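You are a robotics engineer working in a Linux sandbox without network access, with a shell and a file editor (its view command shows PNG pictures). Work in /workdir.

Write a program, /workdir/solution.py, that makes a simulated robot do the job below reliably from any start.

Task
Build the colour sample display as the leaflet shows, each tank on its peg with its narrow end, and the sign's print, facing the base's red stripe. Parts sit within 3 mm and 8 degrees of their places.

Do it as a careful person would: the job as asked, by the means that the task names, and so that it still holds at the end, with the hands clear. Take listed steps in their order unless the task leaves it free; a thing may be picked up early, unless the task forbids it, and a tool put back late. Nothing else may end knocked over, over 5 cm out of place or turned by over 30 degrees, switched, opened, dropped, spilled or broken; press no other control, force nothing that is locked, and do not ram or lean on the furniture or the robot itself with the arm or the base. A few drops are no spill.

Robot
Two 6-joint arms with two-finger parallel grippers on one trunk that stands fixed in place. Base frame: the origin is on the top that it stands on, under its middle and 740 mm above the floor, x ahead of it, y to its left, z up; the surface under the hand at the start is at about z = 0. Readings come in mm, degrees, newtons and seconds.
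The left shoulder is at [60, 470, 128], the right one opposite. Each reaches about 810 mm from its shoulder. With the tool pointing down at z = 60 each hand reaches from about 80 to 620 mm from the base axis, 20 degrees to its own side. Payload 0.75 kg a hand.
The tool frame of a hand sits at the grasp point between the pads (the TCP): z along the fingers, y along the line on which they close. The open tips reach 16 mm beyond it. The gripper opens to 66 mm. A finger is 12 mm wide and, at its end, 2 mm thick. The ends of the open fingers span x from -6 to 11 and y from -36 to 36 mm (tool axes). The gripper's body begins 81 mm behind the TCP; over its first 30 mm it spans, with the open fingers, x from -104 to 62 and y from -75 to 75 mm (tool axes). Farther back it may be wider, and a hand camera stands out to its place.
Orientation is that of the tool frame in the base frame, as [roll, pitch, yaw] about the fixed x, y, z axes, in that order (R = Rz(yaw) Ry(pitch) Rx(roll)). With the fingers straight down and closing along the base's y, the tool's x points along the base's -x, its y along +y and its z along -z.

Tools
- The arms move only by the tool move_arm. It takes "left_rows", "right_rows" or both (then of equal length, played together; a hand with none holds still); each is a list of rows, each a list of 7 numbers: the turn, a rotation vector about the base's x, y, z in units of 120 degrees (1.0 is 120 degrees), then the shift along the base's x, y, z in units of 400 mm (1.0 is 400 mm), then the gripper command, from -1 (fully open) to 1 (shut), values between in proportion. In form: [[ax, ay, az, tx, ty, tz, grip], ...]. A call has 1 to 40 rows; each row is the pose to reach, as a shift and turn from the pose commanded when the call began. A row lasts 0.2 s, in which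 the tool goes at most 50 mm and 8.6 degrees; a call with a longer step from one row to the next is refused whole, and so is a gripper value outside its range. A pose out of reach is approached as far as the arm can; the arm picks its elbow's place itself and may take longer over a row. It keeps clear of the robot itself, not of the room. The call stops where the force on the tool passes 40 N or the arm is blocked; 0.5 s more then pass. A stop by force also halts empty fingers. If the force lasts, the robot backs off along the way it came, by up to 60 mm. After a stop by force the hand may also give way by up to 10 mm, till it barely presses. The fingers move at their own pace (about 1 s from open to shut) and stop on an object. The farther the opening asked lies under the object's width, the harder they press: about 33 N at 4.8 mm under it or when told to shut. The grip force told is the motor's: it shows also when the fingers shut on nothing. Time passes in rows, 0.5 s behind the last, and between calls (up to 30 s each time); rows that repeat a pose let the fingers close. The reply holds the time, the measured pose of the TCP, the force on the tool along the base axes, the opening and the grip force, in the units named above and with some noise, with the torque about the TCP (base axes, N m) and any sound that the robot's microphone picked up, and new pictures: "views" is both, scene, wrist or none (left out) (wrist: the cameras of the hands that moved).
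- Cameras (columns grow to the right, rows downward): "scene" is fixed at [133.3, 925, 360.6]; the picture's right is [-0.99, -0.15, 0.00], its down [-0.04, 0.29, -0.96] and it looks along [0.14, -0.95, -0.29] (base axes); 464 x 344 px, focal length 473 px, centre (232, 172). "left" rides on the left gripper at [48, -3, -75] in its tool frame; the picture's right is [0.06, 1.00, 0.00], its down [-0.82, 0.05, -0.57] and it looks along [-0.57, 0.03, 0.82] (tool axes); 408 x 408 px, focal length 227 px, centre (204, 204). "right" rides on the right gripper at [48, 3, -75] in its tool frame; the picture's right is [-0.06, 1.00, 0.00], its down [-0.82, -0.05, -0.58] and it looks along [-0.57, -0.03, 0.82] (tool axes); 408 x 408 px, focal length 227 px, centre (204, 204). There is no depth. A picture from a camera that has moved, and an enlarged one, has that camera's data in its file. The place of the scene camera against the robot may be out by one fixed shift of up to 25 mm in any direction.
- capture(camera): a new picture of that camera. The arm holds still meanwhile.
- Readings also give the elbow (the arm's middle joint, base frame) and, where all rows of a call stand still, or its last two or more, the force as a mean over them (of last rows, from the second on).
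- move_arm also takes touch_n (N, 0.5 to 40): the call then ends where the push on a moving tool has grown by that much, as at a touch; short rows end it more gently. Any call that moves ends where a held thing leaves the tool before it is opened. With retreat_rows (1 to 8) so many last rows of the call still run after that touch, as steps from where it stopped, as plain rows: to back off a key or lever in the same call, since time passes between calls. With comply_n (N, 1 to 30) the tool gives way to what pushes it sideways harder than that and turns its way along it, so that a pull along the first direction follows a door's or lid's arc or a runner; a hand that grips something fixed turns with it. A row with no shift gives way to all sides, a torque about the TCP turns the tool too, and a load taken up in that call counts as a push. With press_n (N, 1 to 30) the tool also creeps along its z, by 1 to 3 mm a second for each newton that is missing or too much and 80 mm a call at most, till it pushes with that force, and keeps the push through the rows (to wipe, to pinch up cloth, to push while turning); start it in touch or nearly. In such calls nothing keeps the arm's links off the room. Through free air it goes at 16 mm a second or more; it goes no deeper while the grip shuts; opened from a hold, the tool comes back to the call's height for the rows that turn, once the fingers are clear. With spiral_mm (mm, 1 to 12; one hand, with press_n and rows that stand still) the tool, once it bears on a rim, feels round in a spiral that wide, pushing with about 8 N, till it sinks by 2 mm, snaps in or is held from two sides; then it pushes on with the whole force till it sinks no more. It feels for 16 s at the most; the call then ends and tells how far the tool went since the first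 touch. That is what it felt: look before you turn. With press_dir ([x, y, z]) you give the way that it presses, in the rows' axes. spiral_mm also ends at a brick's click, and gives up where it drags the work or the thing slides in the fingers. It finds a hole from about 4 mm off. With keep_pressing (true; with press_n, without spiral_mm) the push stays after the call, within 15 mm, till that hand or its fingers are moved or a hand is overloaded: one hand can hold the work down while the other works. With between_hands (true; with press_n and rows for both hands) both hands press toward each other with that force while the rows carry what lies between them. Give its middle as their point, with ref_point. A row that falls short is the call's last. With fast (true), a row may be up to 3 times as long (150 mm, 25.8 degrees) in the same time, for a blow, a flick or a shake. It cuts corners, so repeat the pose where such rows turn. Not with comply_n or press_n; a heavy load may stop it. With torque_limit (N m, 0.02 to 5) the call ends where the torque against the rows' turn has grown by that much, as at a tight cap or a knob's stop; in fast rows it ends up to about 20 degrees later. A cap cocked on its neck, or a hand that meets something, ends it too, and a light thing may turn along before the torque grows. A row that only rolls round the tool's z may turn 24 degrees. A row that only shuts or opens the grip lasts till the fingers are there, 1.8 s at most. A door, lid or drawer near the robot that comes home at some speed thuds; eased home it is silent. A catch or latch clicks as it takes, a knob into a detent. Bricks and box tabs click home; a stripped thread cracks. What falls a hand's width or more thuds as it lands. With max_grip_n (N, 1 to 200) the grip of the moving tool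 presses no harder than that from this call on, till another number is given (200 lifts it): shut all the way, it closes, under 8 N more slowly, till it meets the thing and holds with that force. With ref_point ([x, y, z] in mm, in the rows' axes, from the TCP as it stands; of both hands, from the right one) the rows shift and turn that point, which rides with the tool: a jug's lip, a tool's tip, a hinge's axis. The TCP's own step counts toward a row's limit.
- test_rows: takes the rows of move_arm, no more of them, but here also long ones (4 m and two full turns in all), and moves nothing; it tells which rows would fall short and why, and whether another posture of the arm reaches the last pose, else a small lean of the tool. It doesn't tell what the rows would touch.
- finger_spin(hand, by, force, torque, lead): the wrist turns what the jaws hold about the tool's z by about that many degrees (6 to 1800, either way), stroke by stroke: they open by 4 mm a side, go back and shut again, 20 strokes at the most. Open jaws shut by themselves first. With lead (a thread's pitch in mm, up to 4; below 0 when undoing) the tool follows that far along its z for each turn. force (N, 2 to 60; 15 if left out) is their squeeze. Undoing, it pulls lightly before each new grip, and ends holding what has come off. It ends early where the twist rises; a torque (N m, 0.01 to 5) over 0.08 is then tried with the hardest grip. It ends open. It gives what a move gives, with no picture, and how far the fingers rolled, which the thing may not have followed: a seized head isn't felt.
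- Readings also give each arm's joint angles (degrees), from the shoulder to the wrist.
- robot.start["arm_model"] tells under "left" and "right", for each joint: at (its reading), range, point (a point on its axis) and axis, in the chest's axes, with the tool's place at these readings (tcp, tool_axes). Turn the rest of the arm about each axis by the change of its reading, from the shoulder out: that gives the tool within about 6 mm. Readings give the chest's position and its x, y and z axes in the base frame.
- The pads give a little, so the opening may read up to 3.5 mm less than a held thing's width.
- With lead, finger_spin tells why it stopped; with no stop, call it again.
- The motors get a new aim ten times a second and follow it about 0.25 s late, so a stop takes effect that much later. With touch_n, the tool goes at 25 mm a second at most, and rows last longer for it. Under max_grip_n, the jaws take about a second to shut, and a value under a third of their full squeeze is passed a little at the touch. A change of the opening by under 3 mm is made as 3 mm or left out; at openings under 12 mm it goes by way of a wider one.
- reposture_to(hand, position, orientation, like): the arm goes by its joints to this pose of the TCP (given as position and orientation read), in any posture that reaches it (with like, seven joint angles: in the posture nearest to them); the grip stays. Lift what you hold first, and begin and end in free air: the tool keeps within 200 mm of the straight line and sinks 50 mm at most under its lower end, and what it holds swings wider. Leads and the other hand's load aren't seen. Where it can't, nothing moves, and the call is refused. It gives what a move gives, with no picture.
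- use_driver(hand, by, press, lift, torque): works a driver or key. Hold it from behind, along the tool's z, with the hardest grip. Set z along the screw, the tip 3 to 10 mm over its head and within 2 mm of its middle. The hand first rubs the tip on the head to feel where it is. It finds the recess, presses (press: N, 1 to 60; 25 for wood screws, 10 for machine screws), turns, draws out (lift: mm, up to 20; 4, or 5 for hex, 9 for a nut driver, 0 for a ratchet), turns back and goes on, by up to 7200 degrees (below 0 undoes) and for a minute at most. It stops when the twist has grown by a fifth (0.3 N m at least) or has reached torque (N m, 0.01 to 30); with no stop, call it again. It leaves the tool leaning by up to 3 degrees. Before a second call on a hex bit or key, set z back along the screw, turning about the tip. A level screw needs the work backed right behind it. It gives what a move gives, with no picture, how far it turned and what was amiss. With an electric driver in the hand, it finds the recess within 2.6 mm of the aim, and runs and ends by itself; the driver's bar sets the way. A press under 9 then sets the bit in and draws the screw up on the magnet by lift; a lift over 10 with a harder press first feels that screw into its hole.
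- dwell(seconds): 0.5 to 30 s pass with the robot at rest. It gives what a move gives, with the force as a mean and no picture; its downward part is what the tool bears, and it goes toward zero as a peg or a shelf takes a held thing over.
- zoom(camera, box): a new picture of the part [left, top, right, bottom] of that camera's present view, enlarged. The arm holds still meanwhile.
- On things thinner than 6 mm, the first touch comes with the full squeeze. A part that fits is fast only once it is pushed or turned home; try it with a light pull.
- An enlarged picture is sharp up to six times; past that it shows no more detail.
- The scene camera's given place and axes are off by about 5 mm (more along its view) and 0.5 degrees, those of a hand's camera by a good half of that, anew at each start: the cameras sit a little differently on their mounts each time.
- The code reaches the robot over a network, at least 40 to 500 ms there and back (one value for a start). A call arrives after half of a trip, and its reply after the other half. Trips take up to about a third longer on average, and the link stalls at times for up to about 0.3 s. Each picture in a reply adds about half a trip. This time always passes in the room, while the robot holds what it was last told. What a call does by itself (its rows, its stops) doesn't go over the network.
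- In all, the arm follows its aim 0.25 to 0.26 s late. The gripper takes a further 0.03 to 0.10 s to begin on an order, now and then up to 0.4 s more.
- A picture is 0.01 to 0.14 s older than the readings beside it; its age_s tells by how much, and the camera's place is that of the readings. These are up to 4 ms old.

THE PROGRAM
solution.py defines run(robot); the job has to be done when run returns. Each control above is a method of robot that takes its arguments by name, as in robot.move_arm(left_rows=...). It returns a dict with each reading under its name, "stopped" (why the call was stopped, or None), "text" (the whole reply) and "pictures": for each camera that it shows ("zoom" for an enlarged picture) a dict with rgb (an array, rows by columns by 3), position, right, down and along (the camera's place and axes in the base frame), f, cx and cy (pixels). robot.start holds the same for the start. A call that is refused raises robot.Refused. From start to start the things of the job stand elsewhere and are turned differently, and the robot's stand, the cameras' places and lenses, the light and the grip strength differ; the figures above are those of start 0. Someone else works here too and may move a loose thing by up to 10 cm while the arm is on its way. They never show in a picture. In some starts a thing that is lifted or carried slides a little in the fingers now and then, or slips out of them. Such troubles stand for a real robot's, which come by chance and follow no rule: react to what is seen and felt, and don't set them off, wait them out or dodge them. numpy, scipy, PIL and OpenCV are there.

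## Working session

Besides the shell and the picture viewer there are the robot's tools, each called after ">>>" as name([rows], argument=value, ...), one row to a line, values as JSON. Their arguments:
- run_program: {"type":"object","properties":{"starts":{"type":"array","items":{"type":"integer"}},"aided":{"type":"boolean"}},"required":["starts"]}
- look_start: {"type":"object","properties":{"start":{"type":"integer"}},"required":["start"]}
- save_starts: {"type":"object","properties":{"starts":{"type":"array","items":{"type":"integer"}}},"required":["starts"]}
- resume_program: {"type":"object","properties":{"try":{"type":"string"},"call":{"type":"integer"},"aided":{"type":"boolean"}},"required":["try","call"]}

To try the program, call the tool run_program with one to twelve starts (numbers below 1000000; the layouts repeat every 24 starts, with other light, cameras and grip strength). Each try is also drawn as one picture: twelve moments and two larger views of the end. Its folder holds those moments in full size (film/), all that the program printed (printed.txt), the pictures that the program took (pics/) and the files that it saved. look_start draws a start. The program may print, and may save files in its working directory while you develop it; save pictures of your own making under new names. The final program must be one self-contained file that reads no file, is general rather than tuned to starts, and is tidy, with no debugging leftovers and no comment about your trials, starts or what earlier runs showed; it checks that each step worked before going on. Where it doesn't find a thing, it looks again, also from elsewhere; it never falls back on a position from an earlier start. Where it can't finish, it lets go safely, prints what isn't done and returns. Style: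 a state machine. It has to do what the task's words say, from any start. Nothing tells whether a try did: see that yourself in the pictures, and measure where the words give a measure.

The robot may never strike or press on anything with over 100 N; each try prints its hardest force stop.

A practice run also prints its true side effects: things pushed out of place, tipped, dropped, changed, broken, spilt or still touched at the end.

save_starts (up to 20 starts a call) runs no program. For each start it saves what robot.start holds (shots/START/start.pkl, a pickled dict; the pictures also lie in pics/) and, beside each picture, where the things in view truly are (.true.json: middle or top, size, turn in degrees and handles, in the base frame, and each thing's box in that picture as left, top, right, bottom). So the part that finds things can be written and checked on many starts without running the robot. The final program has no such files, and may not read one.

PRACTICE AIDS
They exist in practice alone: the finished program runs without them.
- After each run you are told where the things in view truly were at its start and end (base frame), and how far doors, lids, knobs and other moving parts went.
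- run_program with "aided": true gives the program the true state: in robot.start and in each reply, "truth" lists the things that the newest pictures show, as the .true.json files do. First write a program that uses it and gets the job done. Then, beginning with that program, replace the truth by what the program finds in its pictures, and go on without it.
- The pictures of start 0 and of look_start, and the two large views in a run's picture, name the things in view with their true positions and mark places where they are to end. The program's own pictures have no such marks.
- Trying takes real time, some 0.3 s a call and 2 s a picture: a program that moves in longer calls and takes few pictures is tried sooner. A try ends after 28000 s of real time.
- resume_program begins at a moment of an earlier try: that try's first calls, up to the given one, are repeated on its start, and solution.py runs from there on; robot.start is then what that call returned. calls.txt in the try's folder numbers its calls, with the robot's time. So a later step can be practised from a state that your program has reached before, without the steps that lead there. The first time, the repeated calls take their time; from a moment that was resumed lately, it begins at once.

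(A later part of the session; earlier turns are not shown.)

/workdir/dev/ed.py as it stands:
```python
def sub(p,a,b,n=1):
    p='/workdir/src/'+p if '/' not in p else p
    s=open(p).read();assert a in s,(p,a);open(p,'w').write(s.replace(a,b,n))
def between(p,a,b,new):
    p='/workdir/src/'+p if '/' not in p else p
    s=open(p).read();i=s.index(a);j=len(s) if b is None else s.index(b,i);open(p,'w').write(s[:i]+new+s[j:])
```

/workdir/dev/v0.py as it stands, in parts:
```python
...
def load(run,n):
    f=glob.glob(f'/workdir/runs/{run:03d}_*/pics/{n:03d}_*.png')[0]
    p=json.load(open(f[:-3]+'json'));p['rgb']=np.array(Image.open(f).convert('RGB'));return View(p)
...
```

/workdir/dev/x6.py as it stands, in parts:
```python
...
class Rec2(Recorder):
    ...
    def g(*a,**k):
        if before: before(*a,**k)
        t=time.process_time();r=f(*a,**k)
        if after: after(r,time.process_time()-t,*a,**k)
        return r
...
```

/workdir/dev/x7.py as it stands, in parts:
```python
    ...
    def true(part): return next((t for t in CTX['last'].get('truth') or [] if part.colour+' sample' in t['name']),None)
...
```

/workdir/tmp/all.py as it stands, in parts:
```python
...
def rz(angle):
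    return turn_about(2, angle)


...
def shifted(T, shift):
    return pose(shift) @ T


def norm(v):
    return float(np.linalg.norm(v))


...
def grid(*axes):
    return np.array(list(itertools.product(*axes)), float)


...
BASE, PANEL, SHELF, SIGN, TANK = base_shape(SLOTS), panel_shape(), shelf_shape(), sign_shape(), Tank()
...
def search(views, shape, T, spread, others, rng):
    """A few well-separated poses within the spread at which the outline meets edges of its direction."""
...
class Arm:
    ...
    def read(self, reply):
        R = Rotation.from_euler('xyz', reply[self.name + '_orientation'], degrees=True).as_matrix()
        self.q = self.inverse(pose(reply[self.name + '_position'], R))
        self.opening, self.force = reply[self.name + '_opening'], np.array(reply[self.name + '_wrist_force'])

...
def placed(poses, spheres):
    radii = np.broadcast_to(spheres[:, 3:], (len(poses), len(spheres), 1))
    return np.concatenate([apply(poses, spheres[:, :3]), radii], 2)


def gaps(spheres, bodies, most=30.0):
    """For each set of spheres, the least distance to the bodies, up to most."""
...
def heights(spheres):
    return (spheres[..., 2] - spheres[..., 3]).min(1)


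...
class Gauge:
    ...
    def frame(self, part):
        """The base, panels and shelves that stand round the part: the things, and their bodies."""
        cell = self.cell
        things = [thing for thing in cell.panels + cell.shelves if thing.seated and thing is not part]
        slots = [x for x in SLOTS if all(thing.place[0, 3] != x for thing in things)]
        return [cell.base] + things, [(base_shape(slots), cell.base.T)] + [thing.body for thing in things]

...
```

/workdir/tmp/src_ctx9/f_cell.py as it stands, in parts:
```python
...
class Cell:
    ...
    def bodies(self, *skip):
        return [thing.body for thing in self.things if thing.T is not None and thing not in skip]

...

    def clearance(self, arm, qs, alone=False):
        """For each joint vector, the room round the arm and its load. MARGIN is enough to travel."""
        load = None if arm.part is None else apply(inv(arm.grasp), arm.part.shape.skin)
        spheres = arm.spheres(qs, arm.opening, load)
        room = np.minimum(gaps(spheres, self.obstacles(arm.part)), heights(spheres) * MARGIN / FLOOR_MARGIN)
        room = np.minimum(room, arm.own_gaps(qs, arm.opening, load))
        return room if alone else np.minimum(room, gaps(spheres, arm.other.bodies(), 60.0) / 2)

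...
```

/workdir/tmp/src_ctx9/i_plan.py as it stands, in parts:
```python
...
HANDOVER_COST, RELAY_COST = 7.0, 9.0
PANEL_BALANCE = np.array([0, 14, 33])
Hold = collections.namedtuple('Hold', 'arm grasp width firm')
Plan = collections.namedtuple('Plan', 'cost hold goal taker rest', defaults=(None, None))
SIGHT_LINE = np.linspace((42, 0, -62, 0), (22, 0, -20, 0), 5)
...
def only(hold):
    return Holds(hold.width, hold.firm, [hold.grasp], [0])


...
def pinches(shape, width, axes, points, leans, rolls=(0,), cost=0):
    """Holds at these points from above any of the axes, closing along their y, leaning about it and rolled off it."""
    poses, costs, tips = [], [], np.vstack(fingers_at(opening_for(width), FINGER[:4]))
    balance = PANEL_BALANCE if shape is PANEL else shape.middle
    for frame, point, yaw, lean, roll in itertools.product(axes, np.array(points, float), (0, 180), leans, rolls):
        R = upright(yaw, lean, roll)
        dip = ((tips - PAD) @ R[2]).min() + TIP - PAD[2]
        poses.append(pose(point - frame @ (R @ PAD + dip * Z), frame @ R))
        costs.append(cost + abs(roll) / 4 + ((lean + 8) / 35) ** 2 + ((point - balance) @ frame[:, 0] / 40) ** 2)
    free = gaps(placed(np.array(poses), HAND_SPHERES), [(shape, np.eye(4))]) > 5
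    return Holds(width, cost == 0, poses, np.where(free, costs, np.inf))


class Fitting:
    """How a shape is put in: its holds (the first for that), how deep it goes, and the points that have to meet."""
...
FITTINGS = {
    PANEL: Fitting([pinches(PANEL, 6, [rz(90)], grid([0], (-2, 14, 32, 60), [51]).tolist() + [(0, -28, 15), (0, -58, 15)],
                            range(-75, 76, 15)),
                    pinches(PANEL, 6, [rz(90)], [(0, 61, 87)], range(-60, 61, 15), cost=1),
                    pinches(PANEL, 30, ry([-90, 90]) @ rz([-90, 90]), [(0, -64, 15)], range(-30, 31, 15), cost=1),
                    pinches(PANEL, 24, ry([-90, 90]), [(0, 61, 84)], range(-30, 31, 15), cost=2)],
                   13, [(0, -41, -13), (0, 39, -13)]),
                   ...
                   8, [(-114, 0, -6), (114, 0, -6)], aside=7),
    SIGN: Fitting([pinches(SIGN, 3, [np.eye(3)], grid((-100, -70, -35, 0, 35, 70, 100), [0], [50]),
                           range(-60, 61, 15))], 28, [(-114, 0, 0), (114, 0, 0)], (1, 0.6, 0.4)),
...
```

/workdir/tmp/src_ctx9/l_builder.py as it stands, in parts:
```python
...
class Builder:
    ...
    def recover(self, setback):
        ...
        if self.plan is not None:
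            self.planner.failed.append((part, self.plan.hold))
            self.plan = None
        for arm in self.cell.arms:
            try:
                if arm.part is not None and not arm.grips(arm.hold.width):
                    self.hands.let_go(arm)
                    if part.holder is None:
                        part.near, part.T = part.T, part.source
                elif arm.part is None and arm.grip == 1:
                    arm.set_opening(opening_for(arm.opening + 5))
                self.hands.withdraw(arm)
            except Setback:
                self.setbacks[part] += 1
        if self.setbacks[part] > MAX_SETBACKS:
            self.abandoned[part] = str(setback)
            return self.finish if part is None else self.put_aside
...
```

```bash
cd /workdir/runs; sed -n 56,66p 020_start101/trace.txt | cut -c1-200; echo ...; sed -n 176,206p 020_start101/trace.txt | cut -c1-200; echo; sed -n 172,192p 020_start104/trace.txt | cut -c1-200; echo; sed -n 136,148p 020_start105/trace.txt | cut -c1-200; echo;  sed -n 218,236p 020_start107/trace.txt | cut -c1-200
```

```text
[150 361s]  recognise shelf True [ 251.1 -173.6    5.3] y17.6 t0.5 d [-0.6  0.2  0.1 -0.7  0.1  1. ] q [0.75] 0.1s
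[150 361s]  plan ('3.0', 'right', 'D', 56, array([25. ,  0. , -3.2]), 'lean 15', 'goal [307.9  50.6  56. ]') 0.4s
[150 361s] == pick shelf
[152 366s]  recognise shelf True [ 251.6 -174.1    5.4] y17.6 t0.6 d [ 0.2 -0.1  0.1  0.6 -0.4  0.1] q [0.92] 0.1s
[154 371s]   settle 1 steps, off 9.5 F 16.3
[154 371s] !!! SETBACK the fingers did not get round the part openings [21.0, 66.0]
[155 373s] == find_part shelf
[157 377s]  recognise shelf True [ 252.2 -174.8    4. ] y17.5 t0.5 d [-0.1 -0.1 -0.2  0.6 -0.7 -1.4] q [0.85, 0.9] 0.1s
[157 377s]  plan ('3.4', 'right', 'D', 56, array([ 0. ,  0. , -3.2]), 'lean 15', 'goal [307.9  50.6  56. ]') 0.3s
[157 377s] == pick shelf
[159 382s]  recognise shelf True [ 251.4 -174.     4.6] y17.4 t0.7 d [ 0.2  0.1 -0.  -0.8  0.8  0.6] q [0.92, 0.98] 0.1s
...
[395 857s]   closed 27.9
[397 861s]  plan ('17.4', 'right', 'D', 29.5, array([0. , 8.4, 9. ]), 'lean 20', 'goal [388.9  47.3  56.1]') 0.6s
[397 861s] == seat red tank
[401 868s]   gauge a0.85/283/4.7 q 0.81/52 slid [ 0.   0.   0.1 -0.   0.2  0.4] rel [-0.3  0.1  0.1 -1.1  4.7 73.6] true  1.6s
[403 872s]   gauge a0.84/267/1.6 q 0.65/38 slid [-0.  -0.2  0.6 -0.1  1.2 -1.3] rel [-0.2  0.3  0.5 -2.8 -2.5 23.6] true  0.6s
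[405 877s]   settle 2 steps, off 1.1 F -0.7
[413 889s]   press 8 steps [1.3 0.9 0. ] 1.8 F [ -6.8 -10.4   8.9]
[414 889s]   gauge a0.87/94/1.9 q 0.50/11 slid [ 0.3 -0.   0.   0.   0.4  0.6] rel [-0.6 -0.3 -0.8 -0.5 -0.6  3. ] true  1.7s
[414 889s] !!! SETBACK the part does not show in the hand openings [66.0, 27.9]
[415 894s] == put_aside red tank
[425 910s]   press 6 steps [1.5 2.5 0. ] 3.3 F [-2.9 -2.2 10.1]
[428 916s] == find_part red tank
[431 921s]  recognise red tank True [ 505.5 -136.2    0. ] y158.9 t0.5 d [-0.   0.1 -0.   1.2  3.   0. ] q [0.92, 0.59] 0.6s
[431 921s]  plan ('12.0', 'right', 'R0', 29.5, array([0. , 8. , 7.9]), 'lean 10', 'goal [109.7  95.3   0. ]') 1.2s
[431 921s] == pick red tank
[434 932s]  recognise red tank True [ 505.8 -136.3    0. ] y160.2 t0.6 d [-0.  -0.   1.3  0.3 -0.1 -0. ] q [0.8] 0.1s
[438 940s]   settle 3 steps, off 0.9 F 3.2
[439 942s]   closed 27.7
[441 946s]  plan ('17.0', 'right', 'R0', 29.5, array([0. , 9.2, 7.1]), 'lean 10', 'goal [84.5 91.2  0. ]') 0.5s
[441 946s] == relay red tank
[445 954s] !!! SETBACK the part has shifted too far for this hold openings [66.0, 27.9]
[446 957s]  plan ('21.9', 'right', 'R0', 29.5, array([-0. ,  7.6,  9.1]), 'lean 12', 'goal [111.1  48.9   0. ]') 0.6s
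[446 957s] == relay red tank
[455 972s]   press 5 steps [1.8 1.  0. ] 3.5 F [ -0.9 -12.8   8.9]
[458 978s] == find_part red tank
[462 989s]  recognise red tank True [112.9  52.3  -0. ] y-84.0 t0.0 d [ 0.   0.  -2.1  1.8  3.4 -0. ] q [0.89, 0.53] 1.2s
[462 989s]  plan ('5.7', 'left', 'D', 29.5, array([0., 8., 7.]), 'lean 0', 'goal [389.5  48.1  56.1]') 0.5s
[462 989s] == pick red tank
[465 995s]  recognise red tank True [111.9  52.5  -0. ] y-82.3 t0.0 d [-0.  -0.   1.7 -1.   0.1 -0. ] q [0.82] 0.1s
[469 1003s]   settle 3 steps, off 0.9 F 2.4
[470 1004s]   closed 27.9

[398 628s]   confirm True
[398 628s] == find_part red tank
[401 633s]  recognise red tank True [ 192.2 -363.8    0.1] y150.2 t0.7 d [-0.  -0.1  2.7 -0.3  0.1 -0.1] q [0.85, 0.48] 0.6s
[401 633s]  plan ('16.6', 'right', 'R0', 29.5, array([ 0.,  8., 13.]), 'lean 19', 'goal [ 90.9 142.9   0. ]') 1.6s
[401 633s] == pick red tank
[404 639s]  recognise red tank True [ 191.9 -363.7    0. ] y151.1 t0.7 d [ 0.   0.   0.9 -0.3  0.1 -0. ] q [0.8] 0.0s
[408 644s]   settle 3 steps, off 1.1 F 6.0
[409 645s]   closed 28.4
[411 648s]  plan ('11.3', 'right', 'R0', 29.5, array([ 0.3,  8.7, 11.5]), 'lean 19', 'goal [ 78. 122.   0.]') 0.4s
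[411 648s] == relay red tank
[415 655s] !!! SETBACK the part has shifted too far for this hold openings [44.8, 28.4]
[416 656s]  plan ('13.7', 'right', 'R0', 29.5, array([ 0.2,  8.4, 12.3]), 'lean 24', 'goal [104.4 132.3   0. ]') 0.4s
[416 656s] == relay red tank
[425 666s]   press 6 steps [0.1 1.5 0. ] 1.4 F [-0.8 -5.7  9.3]
[428 670s] == find_part red tank
[432 680s]  recognise red tank True [105.  134.9  -0.2] y87.3 t0.1 d [ 0.1 -0.  -3.2  0.7  2.5 -0.2] q [0.83, 0.56, 0.81, 0.56, 0.68, 0.61, 0.55, 0.61, 0.56, 0.54, 0.69, 0.52, 0.57, 0.61, 0.54, 0.55] 
[432 680s]  plan ('3.4', 'left', 'D', 29.5, array([0. , 8. , 7.9]), 'lean 10', 'goal [307.1 110.6  56.1]') 0.5s
[432 680s] == pick red tank
[437 698s]  recognise red tank True [105.5 135.6  -0.2] y87.3 t0.1 d [ 0.  -0.  -0.   0.5  0.7 -0.1] q [0.77] 0.1s
[443 706s]   settle 5 steps, off 1.0 F 2.5
[444 706s]   closed 27.8

[326 591s]  recognise black tank True [ 100.1 -303.3   -0.1] y-139.2 t0.1 d [ 0.   0.  -0.3 -2.2  0.7 -0.1] q [0.78] 0.3s
[329 596s]   settle 2 steps, off 1.2 F 3.5
[330 597s]   closed 27.8
[332 600s]  plan ('10.5', 'right', 'R0', 29.5, array([ 0. ,  8.9, 10.2]), 'lean 40', 'goal [ 79. 174.   0.]') 0.3s
[332 600s] == relay black tank
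[332 600s]   travel failed 8.3s
[332 600s] !!! SETBACK no free way openings [66.0, 27.8]
[332 600s]  plan ('12.3', 'right', 'R0', 29.5, array([ 0. ,  8.9, 10.2]), 'lean 40', 'goal [ 321.2 -276.4    0. ]') 0.6s
[332 600s] == relay black tank
[340 624s]   press 5 steps [1.4 1.2 0. ] 1.2 F [-3.5 -2.6 12.3]
[343 628s] == find_part black tank
[346 632s]  recognise black tank True [ 323.7 -274.5    0. ] y33.4 t0.0 d [-0.   0.  -1.5  2.5  2.   0. ] q [0.78, 0.44, 0.77, 0.59, 0.51, 0.6, 0.61, 0.52, 0.6, 0.51, 0.44, 0.69, 0.51, 0.57, 0.59, 0.3
[346 632s]  plan ('3.4', 'right', 'D', 29.5, array([-0. ,  8. ,  7.9]), 'lean 10', 'goal [245.7  -7.2  94. ]') 0.2s

[487 803s]  plan ('9.2', 'right', 'D', 29.5, array([0. , 8. , 7.9]), 'lean 10', 'goal [235.8  83.3  55.9]') 0.3s
[487 803s] == pick green tank
[490 809s]  recognise green tank True [ 359.7 -513.3   -0.2] y22.9 t0.4 d [ 0.  -0.   2.4  0.1 -0.2 -0.1] q [0.91] 0.1s
[493 814s]   settle 2 steps, off 0.5 F 4.2
[494 815s]   closed 27.9
[496 818s]  plan ('8.7', 'right', 'D', 29.5, array([-0. ,  7.7,  7.8]), 'lean 10', 'goal [235.8  83.3  55.9]') 0.1s
[496 818s] == seat green tank
[498 823s]   gauge a0.90/484/2.5 q 0.83/100 slid [ 0.3 -1.2 -0.5  0.3 -0.1 -0.9] rel [-1.  -0.2 -0.5 -1.   2.1 77.7] true  0.7s
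[498 823s] !!! SETBACK the part has shifted too far for this hold openings [44.1, 27.9]
[499 825s]  plan ('14.4', 'right', 'R0', 29.5, array([0.1, 7.7, 8.8]), 'lean 9', 'goal [368.3  -1.1   0. ]') 0.5s
[499 825s] == relay green tank
[509 844s]   press 7 steps [0.1 2.3 0. ] 1.5 F [ 0.2  1.2 10. ]
[512 849s] == find_part green tank
[515 854s]  recognise green tank True [367.9   1.3   0. ] y162.5 t0.1 d [-0.   0.1 -0.7 -0.4  2.4  0. ] q [0.91, 0.45] 1.0s
[515 854s]  plan ('3.5', 'left', 'D', 29.5, array([0. , 8. , 8.6]), 'lean 20', 'goal [235.8  83.1  55.9]') 0.5s
[515 854s] == pick green tank
[518 863s]  recognise green tank True [367.9   2.3  -0. ] y163.1 t0.1 d [-0.  -0.1  0.6 -0.   0.9 -0. ] q [0.89] 0.1s
[522 868s]   settle 3 steps, off 0.9 F 2.0
[523 869s]   closed 27.9
```

```bash
cd /workdir/dev; cat > sl3.py <<'EOF'
import re,glob,numpy as np,collections
np.set_printoptions(precision=1,suppress=True,linewidth=200)
D=collections.defaultdict(list);G=[]
for d in sorted(glob.glob('/workdir/runs/0*_start*/trace.txt')):
    r=int(d.split('/')[3][:3])
    if r<14 or r==19: continue
    st=None;first=False;prev=''
    for l in open(d):
        m=re.search(r'== (\w+) ?(.*)',l)
        if m: st,cur=m.groups();first=True
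        if st=='seat' and ' gauge ' in l and 'slid' in l:
            v=np.array(re.search(r'slid \[(.*?)\]',l).group(1).split(),float)
            D[cur.split()[-1]].append((d.split('/')[3],first,v));first=False
        if st=='pick' and cur=='shelf' and 'closed' in prev and ' plan (' in l:
            G.append((float(re.search(r'array\(\[(.*?)\]',l).group(1).split(',')[2]),re.search(r'lean (\d+)',l).group(1),d.split('/')[3]))
        prev=l
for k,L in D.items():
    print(k,sum(f for _,f,_ in L))
    for n,f,v in L:
        if v[5]<-4.5 or np.linalg.norm(v[:3])>7: print('   ',n,f,v)
print(sorted(G)[::-1][:14],np.percentile([g[0] for g in G],[10,50,75,90]),len(G))
EOF
python3 sl3.py; python3 - <<'EOF'
import json,glob
for t in json.load(open(sorted(glob.glob('/workdir/shots/0/pics/*scene*.true.json')+glob.glob('/workdir/shots/0/*scene*.true.json'))[0])): print(t if isinstance(t,str) else {k:t[k] for k in t if k in('name','size','centre','middle')})
EOF
```

```text
panel 71
    016_start10 True [ 0.7 -2.4  0.1  7.   2.3 -7.6]
    018_start22 True [ -2.3  -0.4  -0.2   0.3  -0.5 -16. ]
    018_start4 False [-0.   0.5 -0.1  0.2 -0.2 -5.3]
    020_start109 True [  0.    0.1  -0.1  -0.6  -1.  -20. ]
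    020_start110 True [-1.3  0.6  0.2 -0.3  1.  -5.3]
    020_start111 True [ -1.9  -2.6   1.1  -1.1  -0.1 -11.9]
shelf 68
    016_start14 True [ 0.2  0.1  0.2 -0.3 -0.3 -5.9]
    018_start0 True [-2.3  0.8  0.5  0.9 -0.3 -7.8]
    018_start0 True [-0.5 -0.8 -0.2 -3.6 -1.3 -8.4]
    018_start4 True [-0.3 -0.8 -0.2 -0.1 -1.  -5.6]
    018_start7 True [-0.3  0.4 -0.1 -0.1  0.9 -6.8]
    020_start100 True [-0.  -0.5 -0.1  0.1 -0.3 -4.7]
    020_start100 True [-0.3 -0.5 -0.   0.1 -0.1 -7.9]
    020_start111 True [ 0.3  0.4 -0.4 -1.3 -1.8 -6.5]
tank 267
    016_start19 True [ 0.9 -7.  -0.1  2.9  0.1 -1.9]
    018_start0 False [ 0.1 -1.5 -0.6  2.1 -3.4 -4.7]
    018_start23 True [-0.3 -0.7 -1.   0.9  0.  -6.9]
    018_start4 True [-0.2  2.3 -0.1 -1.7 -1.4 -4.8]
    018_start4 True [-0.7  0.3  2.  -0.9  0.7 -7.1]
    018_start4 False [-27.7  -5.   -6.7  -0.1   3.3   1.8]
    018_start4 True [ 2.2 -5.5 -1.5  1.  -0.4 -8.1]
    018_start4 False [-3.5 19.4 -0.7 -1.8 -1.3  4.9]
    018_start4 True [-0.7  0.4  1.1 -1.5 -1.8 -5.1]
    018_start4 True [-0.6  1.4 -2.  -4.1 -1.7 -8. ]
    018_start4 True [-0.3  0.7  2.6 -4.5 -2.4 -8.7]
    018_start4 True [-1.4  1.2  0.9 -4.8  0.2 -9.1]
    018_start4 False [-12.   -2.2   0.4  -0.    6.8   0.7]
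    018_start4 True [-16.8  -0.4  -1.4   0.3  -2.4  -3.2]
    018_start4 False [-16.5  -4.2  -0.7   0.1  -3.6   1.6]
    018_start4 False [-16.8  -1.4  -0.3   0.5  -3.    0.4]
    018_start4 False [-11.4   1.9   2.1  -0.7  -1.7   0.9]
    020_start108 True [-0.5  7.2 -0.1 -4.1 -0.6 -0. ]
sign 34
    016_start14 True [ 0.4  0.6  0.4 -0.1 -0.3 -7. ]
    016_start19 False [ 3.4  0.7  0.4 -0.5  3.3 -4.8]
    018_start0 True [ 0.6 -8.4  0.6 17.7  4.  13.5]
    018_start5 True [ 0.5 14.3 -0.1 -9.3  0.4 18.2]
    020_start101 True [  0.1   7.9  -0.5 -11.2   0.1   5.2]
[(2.6, '30', '016_start8'), (2.1, '30', '020_start104'), (2.0, '15', '020_start101'), (1.8, '15', '020_start102'), (1.6, '16', '018_start6'), (1.2, '15', '016_start11'), (0.8, '30', '018_start1'), (0.3, '15', '020_start107'), (0.0, '15', '014_start6'), (-0.3, '15', '018_start5'), (-0.7, '15', '018_start20'), (-1.0, '15', '018_start0'), (-1.5, '30', '016_start10'), (-1.7, '30', '020_start106')] [-4.7 -3.2 -2.4 -0. ] 82
time_s
things
```

```bash
cd /workdir/dev; cat q1.py; (python3 q1.py 0 1 2 3 4 5 6 7 8 9 10 11 > ../tmp/q1a_old.txt &); python3 q1.py 12 13 14 15 16 17 18 19 20 21 22 23 > ../tmp/q1b_old.txt; sleep 20; cat ../tmp/q1a_old.txt ../tmp/q1b_old.txt | cut -c1-200
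```

```text
"""plans every part of every layout from the true places, with noise"""
from fake import *
LAY=pickle.load(open('/workdir/tmp/layouts.pkl','rb'))
def setup(s,seed=0):
    f=Fake(s);c=Cell(f);sc=Scout(c);T=LAY[s];g=lambda n:[t for t in T if n in t['name']];rng=np.random.default_rng(seed);c.rng=rng
    P=lambda t,z:pose((*(t['centre'][:2]+rng.normal(0,1.5,2)),z),rz(t['yaw']+rng.normal(0,.5)))
    for a in c.arms: a.slop=0;a.errors=rng.normal(size=len(ERROR_SPREAD))*ERROR_SPREAD*0.7
    c.base.T=P(g('base')[0],20);c.sign.T=P(g('sign')[0],4);c.rack.T=c.sign.T@inv(IN_RACK[2])
    for p,R in zip(c.panels,IN_RACK): p.T=c.rack.T@R
    for p,t in zip(c.shelves,g('pegged')):
        p.T=P(t,max(6,t['centre'][2]-1.2))
        if t['tilt']>2:
            r=min((apply(inv(p.T),np.array(x['centre'])) for x in g('rest')),key=norm);a=t['tilt']+rng.normal(0,1)
            p.T=p.T@pose(R=rx(a*np.sign(r[1])) if a>13 else ry(-a*np.sign(r[0])) if abs(r[0])>50 else rx(a*np.sign(r[1])))
    for p in c.tanks: t=g(p.colour+' sample')[0];p.T=P(t,0)
    c.leaflet.T=P(g('leaflet')[0],0)@pose((0,-95,0)) if g('leaflet') else pose((LEAF.get(s,(570,0))+(0,)),rz(-90))
    c.walls.T=pose((785,min(-585,min(p.T[1,3] for p in c.tanks)-85),0))
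    rests=[(solid_shape(grid((-85,85),(-18,18),(0,16))),P(t,0)) for t in g('rest')]
    sc.bare=lambda pts:np.all([sh.distances(apply(inv(T),pts.reshape(-1,3)))>8 for sh,T in rests],0).reshape(pts.shape[:-1])
    if s in TRUE: c.leaflet.T,c.walls.T=TRUE[s]
    return c,sc,Planner(c,sc)
LEAF={};TRUE=pickle.load(open('/workdir/tmp/true_room.pkl','rb')) if os.path.exists('/workdir/tmp/true_room.pkl') else {}
if __name__=='__main__':
  for s in map(int,sys.argv[1:]):
   for seed in range(int(os.environ.get('N',2))):
    c,sc,pl=setup(s,seed);out=[];t=time.time()
    for p in c.parts:
        plan=pl.plan(p)
        out.append('NONE' if plan is None else f"{plan.hold.arm.name[0]}{'H' if plan.taker else '' if plan.rest is None else 'R'}{plan.cost:.0f}")
        p.T=c.base.T@p.place
    print(s,' '.join(out),f'{time.time()-t:.0f}s',flush=True)
0 l2 l6 l2 r2 r11 r3 r3 r3 rR17 r9 r9 r6 lH14 14s
0 l3 lH14 l2 r2 r11 r3 r3 r3 rR17 r8 r12 r6 lH14 12s
1 l2 l7 l9 r3 rR10 rR12 r4 r3 l11 rR10 r4 r3 l2 14s
1 l2 l7 l7 r3 rR10 rR11 r4 r3 l11 rR10 r4 r3 l2 11s
2 l2 lH11 l2 r2 r4 r3 r3 r3 r3 r3 r3 r3 l4 12s
2 l2 lH11 l2 r2 r4 r3 r3 r3 r3 r3 r3 r3 l4 10s
3 l3 l2 l4 r2 r3 r4 rR15 r7 r3 r3 r4 r4 l2 11s
3 l3 l2 l4 r2 r3 r4 rR17 r9 r3 r3 r4 r3 l2 11s
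4 l2 lH11 l2 r2 r5 r4 rR11 r4 r4 r3 r4 r4 l2 13s
4 l2 lH11 l2 r2 r5 r4 rR11 r4 r4 r3 r4 r4 l2 11s
5 l4 l2 l2 r2 r4 r4 rR15 r4 rR13 r7 r7 r6 lH12 16s
5 l4 l2 l2 r2 r4 r4 rR15 r4 rR15 r6 r7 r5 lH12 16s
6 l2 l2 l2 l3 rR13 r6 r4 r3 rR11 r12 rR17 r9 l2 15s
6 l2 l2 l2 l3 rR13 r5 r4 r3 rR11 r8 rR19 r9 l2 13s
7 l2 l5 l2 r2 rR12 rR11 r4 r4 rR12 rR16 r3 rR14 l2 23s
7 l2 l8 l2 r2 l10 r11 r4 r4 rR12 rR16 r3 rR13 l2 11s
8 l2 l2 l4 r2 rR20 r3 rR18 r4 rR21 rR23 rR13 r4 lH11 42s
8 l2 l2 l3 r2 rR16 r3 rR17 r4 rR16 rR18 rR14 r4 lH11 26s
9 l4 l2 l2 r2 r3 rR16 rR12 r4 r8 r9 r8 r9 l4 17s
9 l4 l2 l2 r2 r3 rR14 rR13 r4 r7 r8 r8 r9 l4 12s
10 l2 lH12 l2 r3 rR10 rR11 r10 r4 r4 r3 r3 r3 l3 10s
10 l2 lH12 l2 r3 rR10 rR12 r7 r4 r4 r3 r3 r3 l3 12s
11 lH13 l2 l2 r2 r3 r4 r3 r6 rR11 r4 r3 rR11 l5 11s
11 lH13 l2 l2 r2 r3 r4 r3 r6 rR11 r4 r3 rR11 l6 14s
12 lH12 l2 l2 r2 r4 r4 r4 rR13 r4 r4 rR17 rR13 l2 21s
12 lH12 l2 l2 r2 r4 r4 r4 rR16 r4 r4 rR19 rR13 l2 18s
13 l2 l3 l2 rH11 r5 r5 rR11 r4 r4 r3 rR11 r9 l2 14s
13 l2 l3 l2 rH11 r5 r5 rR11 r4 r4 r3 rR12 r9 l2 16s
14 l3 lH15 l2 rH11 rR12 r4 r4 rR12 rR18 r3 r7 rR11 l2 18s
14 l3 lH16 l2 rH11 rR12 r4 r4 rR11 rR16 r3 r6 rR11 l2 19s
15 lH12 l2 l2 r3 r3 r3 r4 rR12 r3 NONE r10 rR12 l2 12s
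15 lH12 l2 l2 r3 r3 r3 r4 rR13 r3 NONE r9 rR12 l2 13s
16 l4 l3 l5 r2 r3 rR15 r4 rR11 r3 r4 r3 r10 l2 12s
16 l4 l3 l5 r2 r3 rR16 r4 rR11 r3 r4 r3 r9 l2 16s
17 l2 lH11 l2 r2 rR11 rR16 r3 r3 rR12 r4 r3 r4 l2 13s
17 l2 lH11 l2 r2 rR11 rR16 r3 r3 rR12 r4 r3 r4 l2 20s
18 l2 lH11 l2 r3 rR10 rR16 r4 rR17 r4 r4 r14 r3 l3 12s
18 l2 lH11 l2 r3 rR10 rR16 r3 rR15 r4 r4 r11 r3 l3 14s
19 l2 lH11 l3 r2 r4 r3 r4 r3 rR11 r5 r3 rR11 l2 15s
19 l2 lH11 l3 r2 r4 r3 r4 r3 r11 r5 r3 rR11 l2 11s
20 l3 l3 l3 r2 r4 r3 rR15 r4 r9 rR13 r9 rR12 l3 18s
20 l3 l3 l3 r2 r4 r3 rR15 r4 r6 rR12 r9 rR14 l3 13s
21 l4 l2 l3 r3 r5 r5 l6 l4 r8 rR13 rR11 rR12 l2 15s
21 l4 l2 l3 r2 r5 r5 l7 l4 r12 rR13 rR10 rR12 l2 12s
22 l4 l2 l2 rH11 r5 r5 l5 rR15 r4 rR13 r4 rR11 l2 13s
22 l4 l2 l2 rH11 r5 r4 l5 rR15 r4 rR13 r4 rR12 l2 16s
23 l2 lH11 l2 r2 r4 r3 r3 r3 r4 r3 rR18 r4 l3 11s
23 l2 lH11 l2 r2 r4 r3 r3 r3 r4 r3 rR17 r4 l3 14s
```

```bash
cd /workdir; cat > dev/e1.py <<'EOF'
from ed import *
sub('i_plan.py','''    PANEL: Fitting([pinches(PANEL, 6, [rz(90)], grid([0], (-2, 14, 32, 60), [51]).tolist() + [(0, -28, 15), (0, -58, 15)],
                            range(-75, 76, 15)),''','''    PANEL: Fitting([pinches(PANEL, 6, [rz(90)], [(0, y, 15 if y < -13 else 42) for y in (-58, -28, 0, 14, 32, 58)],
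                            range(-75, 76, 15)),''')
sub('i_plan.py','''grid((-100, -70, -35, 0, 35, 70, 100), [0], [50]),''','''grid((-100, -70, -35, 0, 35, 70, 100), [0], [44]),''')
sub('i_plan.py','''        costs.append(cost + abs(roll) / 4 + ((lean + 8) / 35) ** 2 + ((point - balance) @ frame[:, 0] / 40) ** 2)
''','''        askew = abs(lean) / 12 if shape is SHELF else ((lean + 8) / 35) ** 2
        costs.append(cost + abs(roll) / 4 + askew + ((point - balance) @ frame[:, 0] / 40) ** 2)
''')
sub('i_plan.py','''    """Holds at these points from above any of the axes, closing along their y, leaning about it and rolled off it."""
''','''    """Holds at these points from above any of the axes, closing along their y, leaning about it and rolled off it.

    Leaning fingers take a shelf's thin edge with a corner only.
    """
''')
sub('f_cell.py','''    def clearance(self, arm, qs''','''    def landing(self, part):
        """Where a part that has left the fingers is to be looked for first: at its source, or else right below."""
        if norm((part.T - part.source)[:2, 3]) < 40:
            return part.source
        poses = shifted(part.T, -np.outer(np.arange(0, 500), Z))
        spheres = placed(poses, np.pad(part.shape.skin, ((0, 0), (0, 1))))
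        return poses[(np.minimum(gaps(spheres, self.bodies(part)), heights(spheres)) < 0.5).argmax()]

    def clearance(self, arm, qs''')
sub('l_builder.py','part.near, part.T = part.T, part.source','part.near, part.T = part.T, self.cell.landing(part)')
EOF
python3 -c "import sys;sys.path.insert(0,'dev');exec(open('dev/e1.py').read())"; cd dev; (N=1 python3 q1.py 0 1 2 3 4 5 6 7 8 9 10 11 > ../tmp/q1a.txt &); N=1 python3 q1.py 12 13 14 15 16 17 18 19 20 21 22 23 > ../tmp/q1b.txt; sleep 10; cat ../tmp/q1a.txt ../tmp/q1b.txt | awk '{print $1,$2,$3,$4,$5,$14}' | paste - - -
```

```text
0 l3 lH56 l2 r2 lH13	1 l2 l8 l11 r4 l2	2 l2 lH12 l3 r2 l4
3 l3 l2 l5 r2 l2	4 l2 lH12 l2 r3 l2	5 l4 l2 l2 r2 lH12
6 l2 l2 l2 l3 l2	7 l3 l5 l2 r3 l2	8 l2 l2 l4 r2 lH11
9 l4 l2 l2 r2 l4	10 l2 lH12 l3 r6 l3	11 lH16 l2 l2 r3 l5
12 lH12 l2 l2 r2 l2	13 l2 l3 l2 rH15 l2	14 l3 lH16 l3 rR10 l2
15 lH12 l2 l2 r3 l2	16 l5 l3 l7 r2 l2	17 l2 lH12 l2 r3 l2
18 l2 lH12 l2 r4 l3	19 l2 lH12 l3 r2 l2	20 l3 l4 l3 r2 l3
21 l5 l2 l3 r4 l2	22 l4 l2 l2 rH15 l2	23 l2 lH12 l3 r2 l3
```

```bash
cd /workdir; cat > dev/e1.py <<'EOF'
from ed import *
sub('i_plan.py','''[(0, y, 15 if y < -13 else 42) for y in (-58, -28, 0, 14, 32, 58)],
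                            range(-75, 76, 15)),''','''PANEL_PINCHES, range(-75, 76, 15)),''')
sub('i_plan.py','''PANEL_BALANCE = np.array([0, 14, 33])
''','''PANEL_BALANCE = np.array([0, 14, 33])
PANEL_PINCHES = np.vstack([grid([0], (-58, -28), [15]), grid([0], (8, 30), [40]), grid([0], (-2, 14, 32, 60), [51])])
''')
sub('i_plan.py','''abs(lean) / 12 if shape is SHELF else ((lean + 8) / 35) ** 2
        costs.append(cost + abs(roll) / 4 + askew + ((point - balance) @ frame[:, 0] / 40) ** 2)''','''abs(lean) / 18 if shape is SHELF else ((lean + 8) / 35) ** 2
        costs.append(cost + abs(roll) / 4 + askew + (norm((point - balance) * (1, 1, 1.5)) / 40) ** 2)''')
sub('i_plan.py','[(0, 61, 87)], range(-60, 61, 15), cost=1)','[(0, 61, 87)], range(-60, 61, 15), cost=0.1)')
sub('i_plan.py','[(0, 61, 84)], range(-30, 31, 15), cost=2)','[(0, 61, 84)], range(-30, 31, 15), cost=0.1)')
EOF
python3 -c "import sys;sys.path.insert(0,'dev');exec(open('dev/e1.py').read())"; cd dev; (N=2 python3 q1.py 0 1 2 3 4 5 6 7 8 9 10 11 > ../tmp/q1a.txt &); N=2 python3 q1.py 12 13 14 15 16 17 18 19 20 21 22 23 > ../tmp/q1b.txt; sleep 10; cat ../tmp/q1a.txt ../tmp/q1b.txt | awk '{print $1,$2,$3,$4,$5,$14}' | paste - - - -
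```

```text
0 l3 l7 l2 r2 lH13	0 l3 l15 l2 r2 lH13	1 l3 l7 l10 r3 l2	1 l3 l7 l8 r3 l2
2 l3 lH12 l3 r2 l4	2 l3 lH12 l3 r2 l4	3 l3 l2 l4 r2 l2	3 l3 l2 l5 r2 l2
4 l3 lH12 l2 r3 l2	4 l3 lH12 l2 r3 l2	5 l4 l2 l2 r2 lH12	5 l4 l2 l2 r2 lH12
6 l3 l3 l2 l3 l2	6 l3 l3 l2 r3 l2	7 l3 l5 l2 r3 l2	7 l3 l7 l2 r3 l2
8 l3 l2 l5 r2 lH11	8 l3 l2 l4 r2 lH11	9 l5 l2 l2 r2 l4	9 l5 l2 l2 r2 l4
10 l2 lH13 l3 r5 l3	10 l2 lH13 l3 r5 l3	11 lH14 l3 l2 r3 l5	11 lH14 l3 l2 r3 l6
12 lH12 l2 l2 r2 l2	12 lH13 l2 l2 r2 l2	13 l3 l3 l2 rH13 l2	13 l3 l3 l2 rR11 l2
14 l3 lH16 l3 rR11 l2	14 l3 lH18 l3 rR11 l2	15 lH13 l2 l2 r3 l2	15 lH13 l2 l3 r3 l2
16 l4 l3 l7 r2 l2	16 l4 l3 l6 r2 l2	17 l3 lH12 l2 r3 l2	17 l3 lH12 l2 r3 l2
18 l3 lH12 l2 r4 l3	18 l3 lH12 l2 r4 l3	19 l3 lH12 l3 r2 l2	19 l3 lH12 l3 r2 l2
20 l3 l4 l3 r2 l3	20 l3 l4 l3 r2 l3	21 l5 l2 l3 r3 l2	21 l5 l2 l3 r3 l2
22 l4 l2 l2 rH13 l2	22 l4 l2 l2 rH13 l2	23 l2 lH12 l3 r2 l3	23 l2 lH12 l3 r2 l3
```

```bash
cd /workdir; cat > dev/e1.py <<'EOF'
from ed import *
sub('i_plan.py','''        costs.append(cost + abs(roll) / 4 + askew + (norm((point - balance) * (1, 1, 1.5)) / 40) ** 2)''','''        along, _, above = (point - balance) @ frame / 40
        costs.append(cost + abs(roll) / 4 + askew + along ** 2 + max(above, 0))''')
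sub('i_plan.py','[(0, 61, 87)], range(-60, 61, 15), cost=0.1)','[(0, 61, 87)], range(-60, 61, 15), cost=1)')
sub('i_plan.py','[(0, 61, 84)], range(-30, 31, 15), cost=0.1)','[(0, 61, 84)], range(-30, 31, 15), cost=2)')
EOF
python3 -c "import sys;sys.path.insert(0,'dev');exec(open('dev/e1.py').read())"; cd dev; N=1 python3 q1.py 0 1 8 13 14 22; grep -n "relay shelf" ../runs/*/trace.txt | head; cd ..; python3 dev/build.py dev/x6.py
```

```text
0 l3 l7 l2 r2 r11 r3 r3 r3 rR17 r9 r9 r6 lH13 7s
1 l3 l7 l10 r3 rR10 rR12 r4 r3 l11 rR10 r4 r3 l2 8s
8 l3 l2 l4 r2 rR20 r3 rR18 r4 rR21 rR23 rR13 r4 lH11 14s
13 l3 l3 l2 rH13 r5 r5 rR11 r4 r4 r3 rR11 r9 l2 6s
14 l3 lH15 l3 rR11 rR12 r4 r4 rR12 rR16 r3 r7 rR11 l2 8s
22 l4 l2 l2 rH13 r5 r5 l5 rR16 r4 rR13 r4 rR11 l2 12s
```

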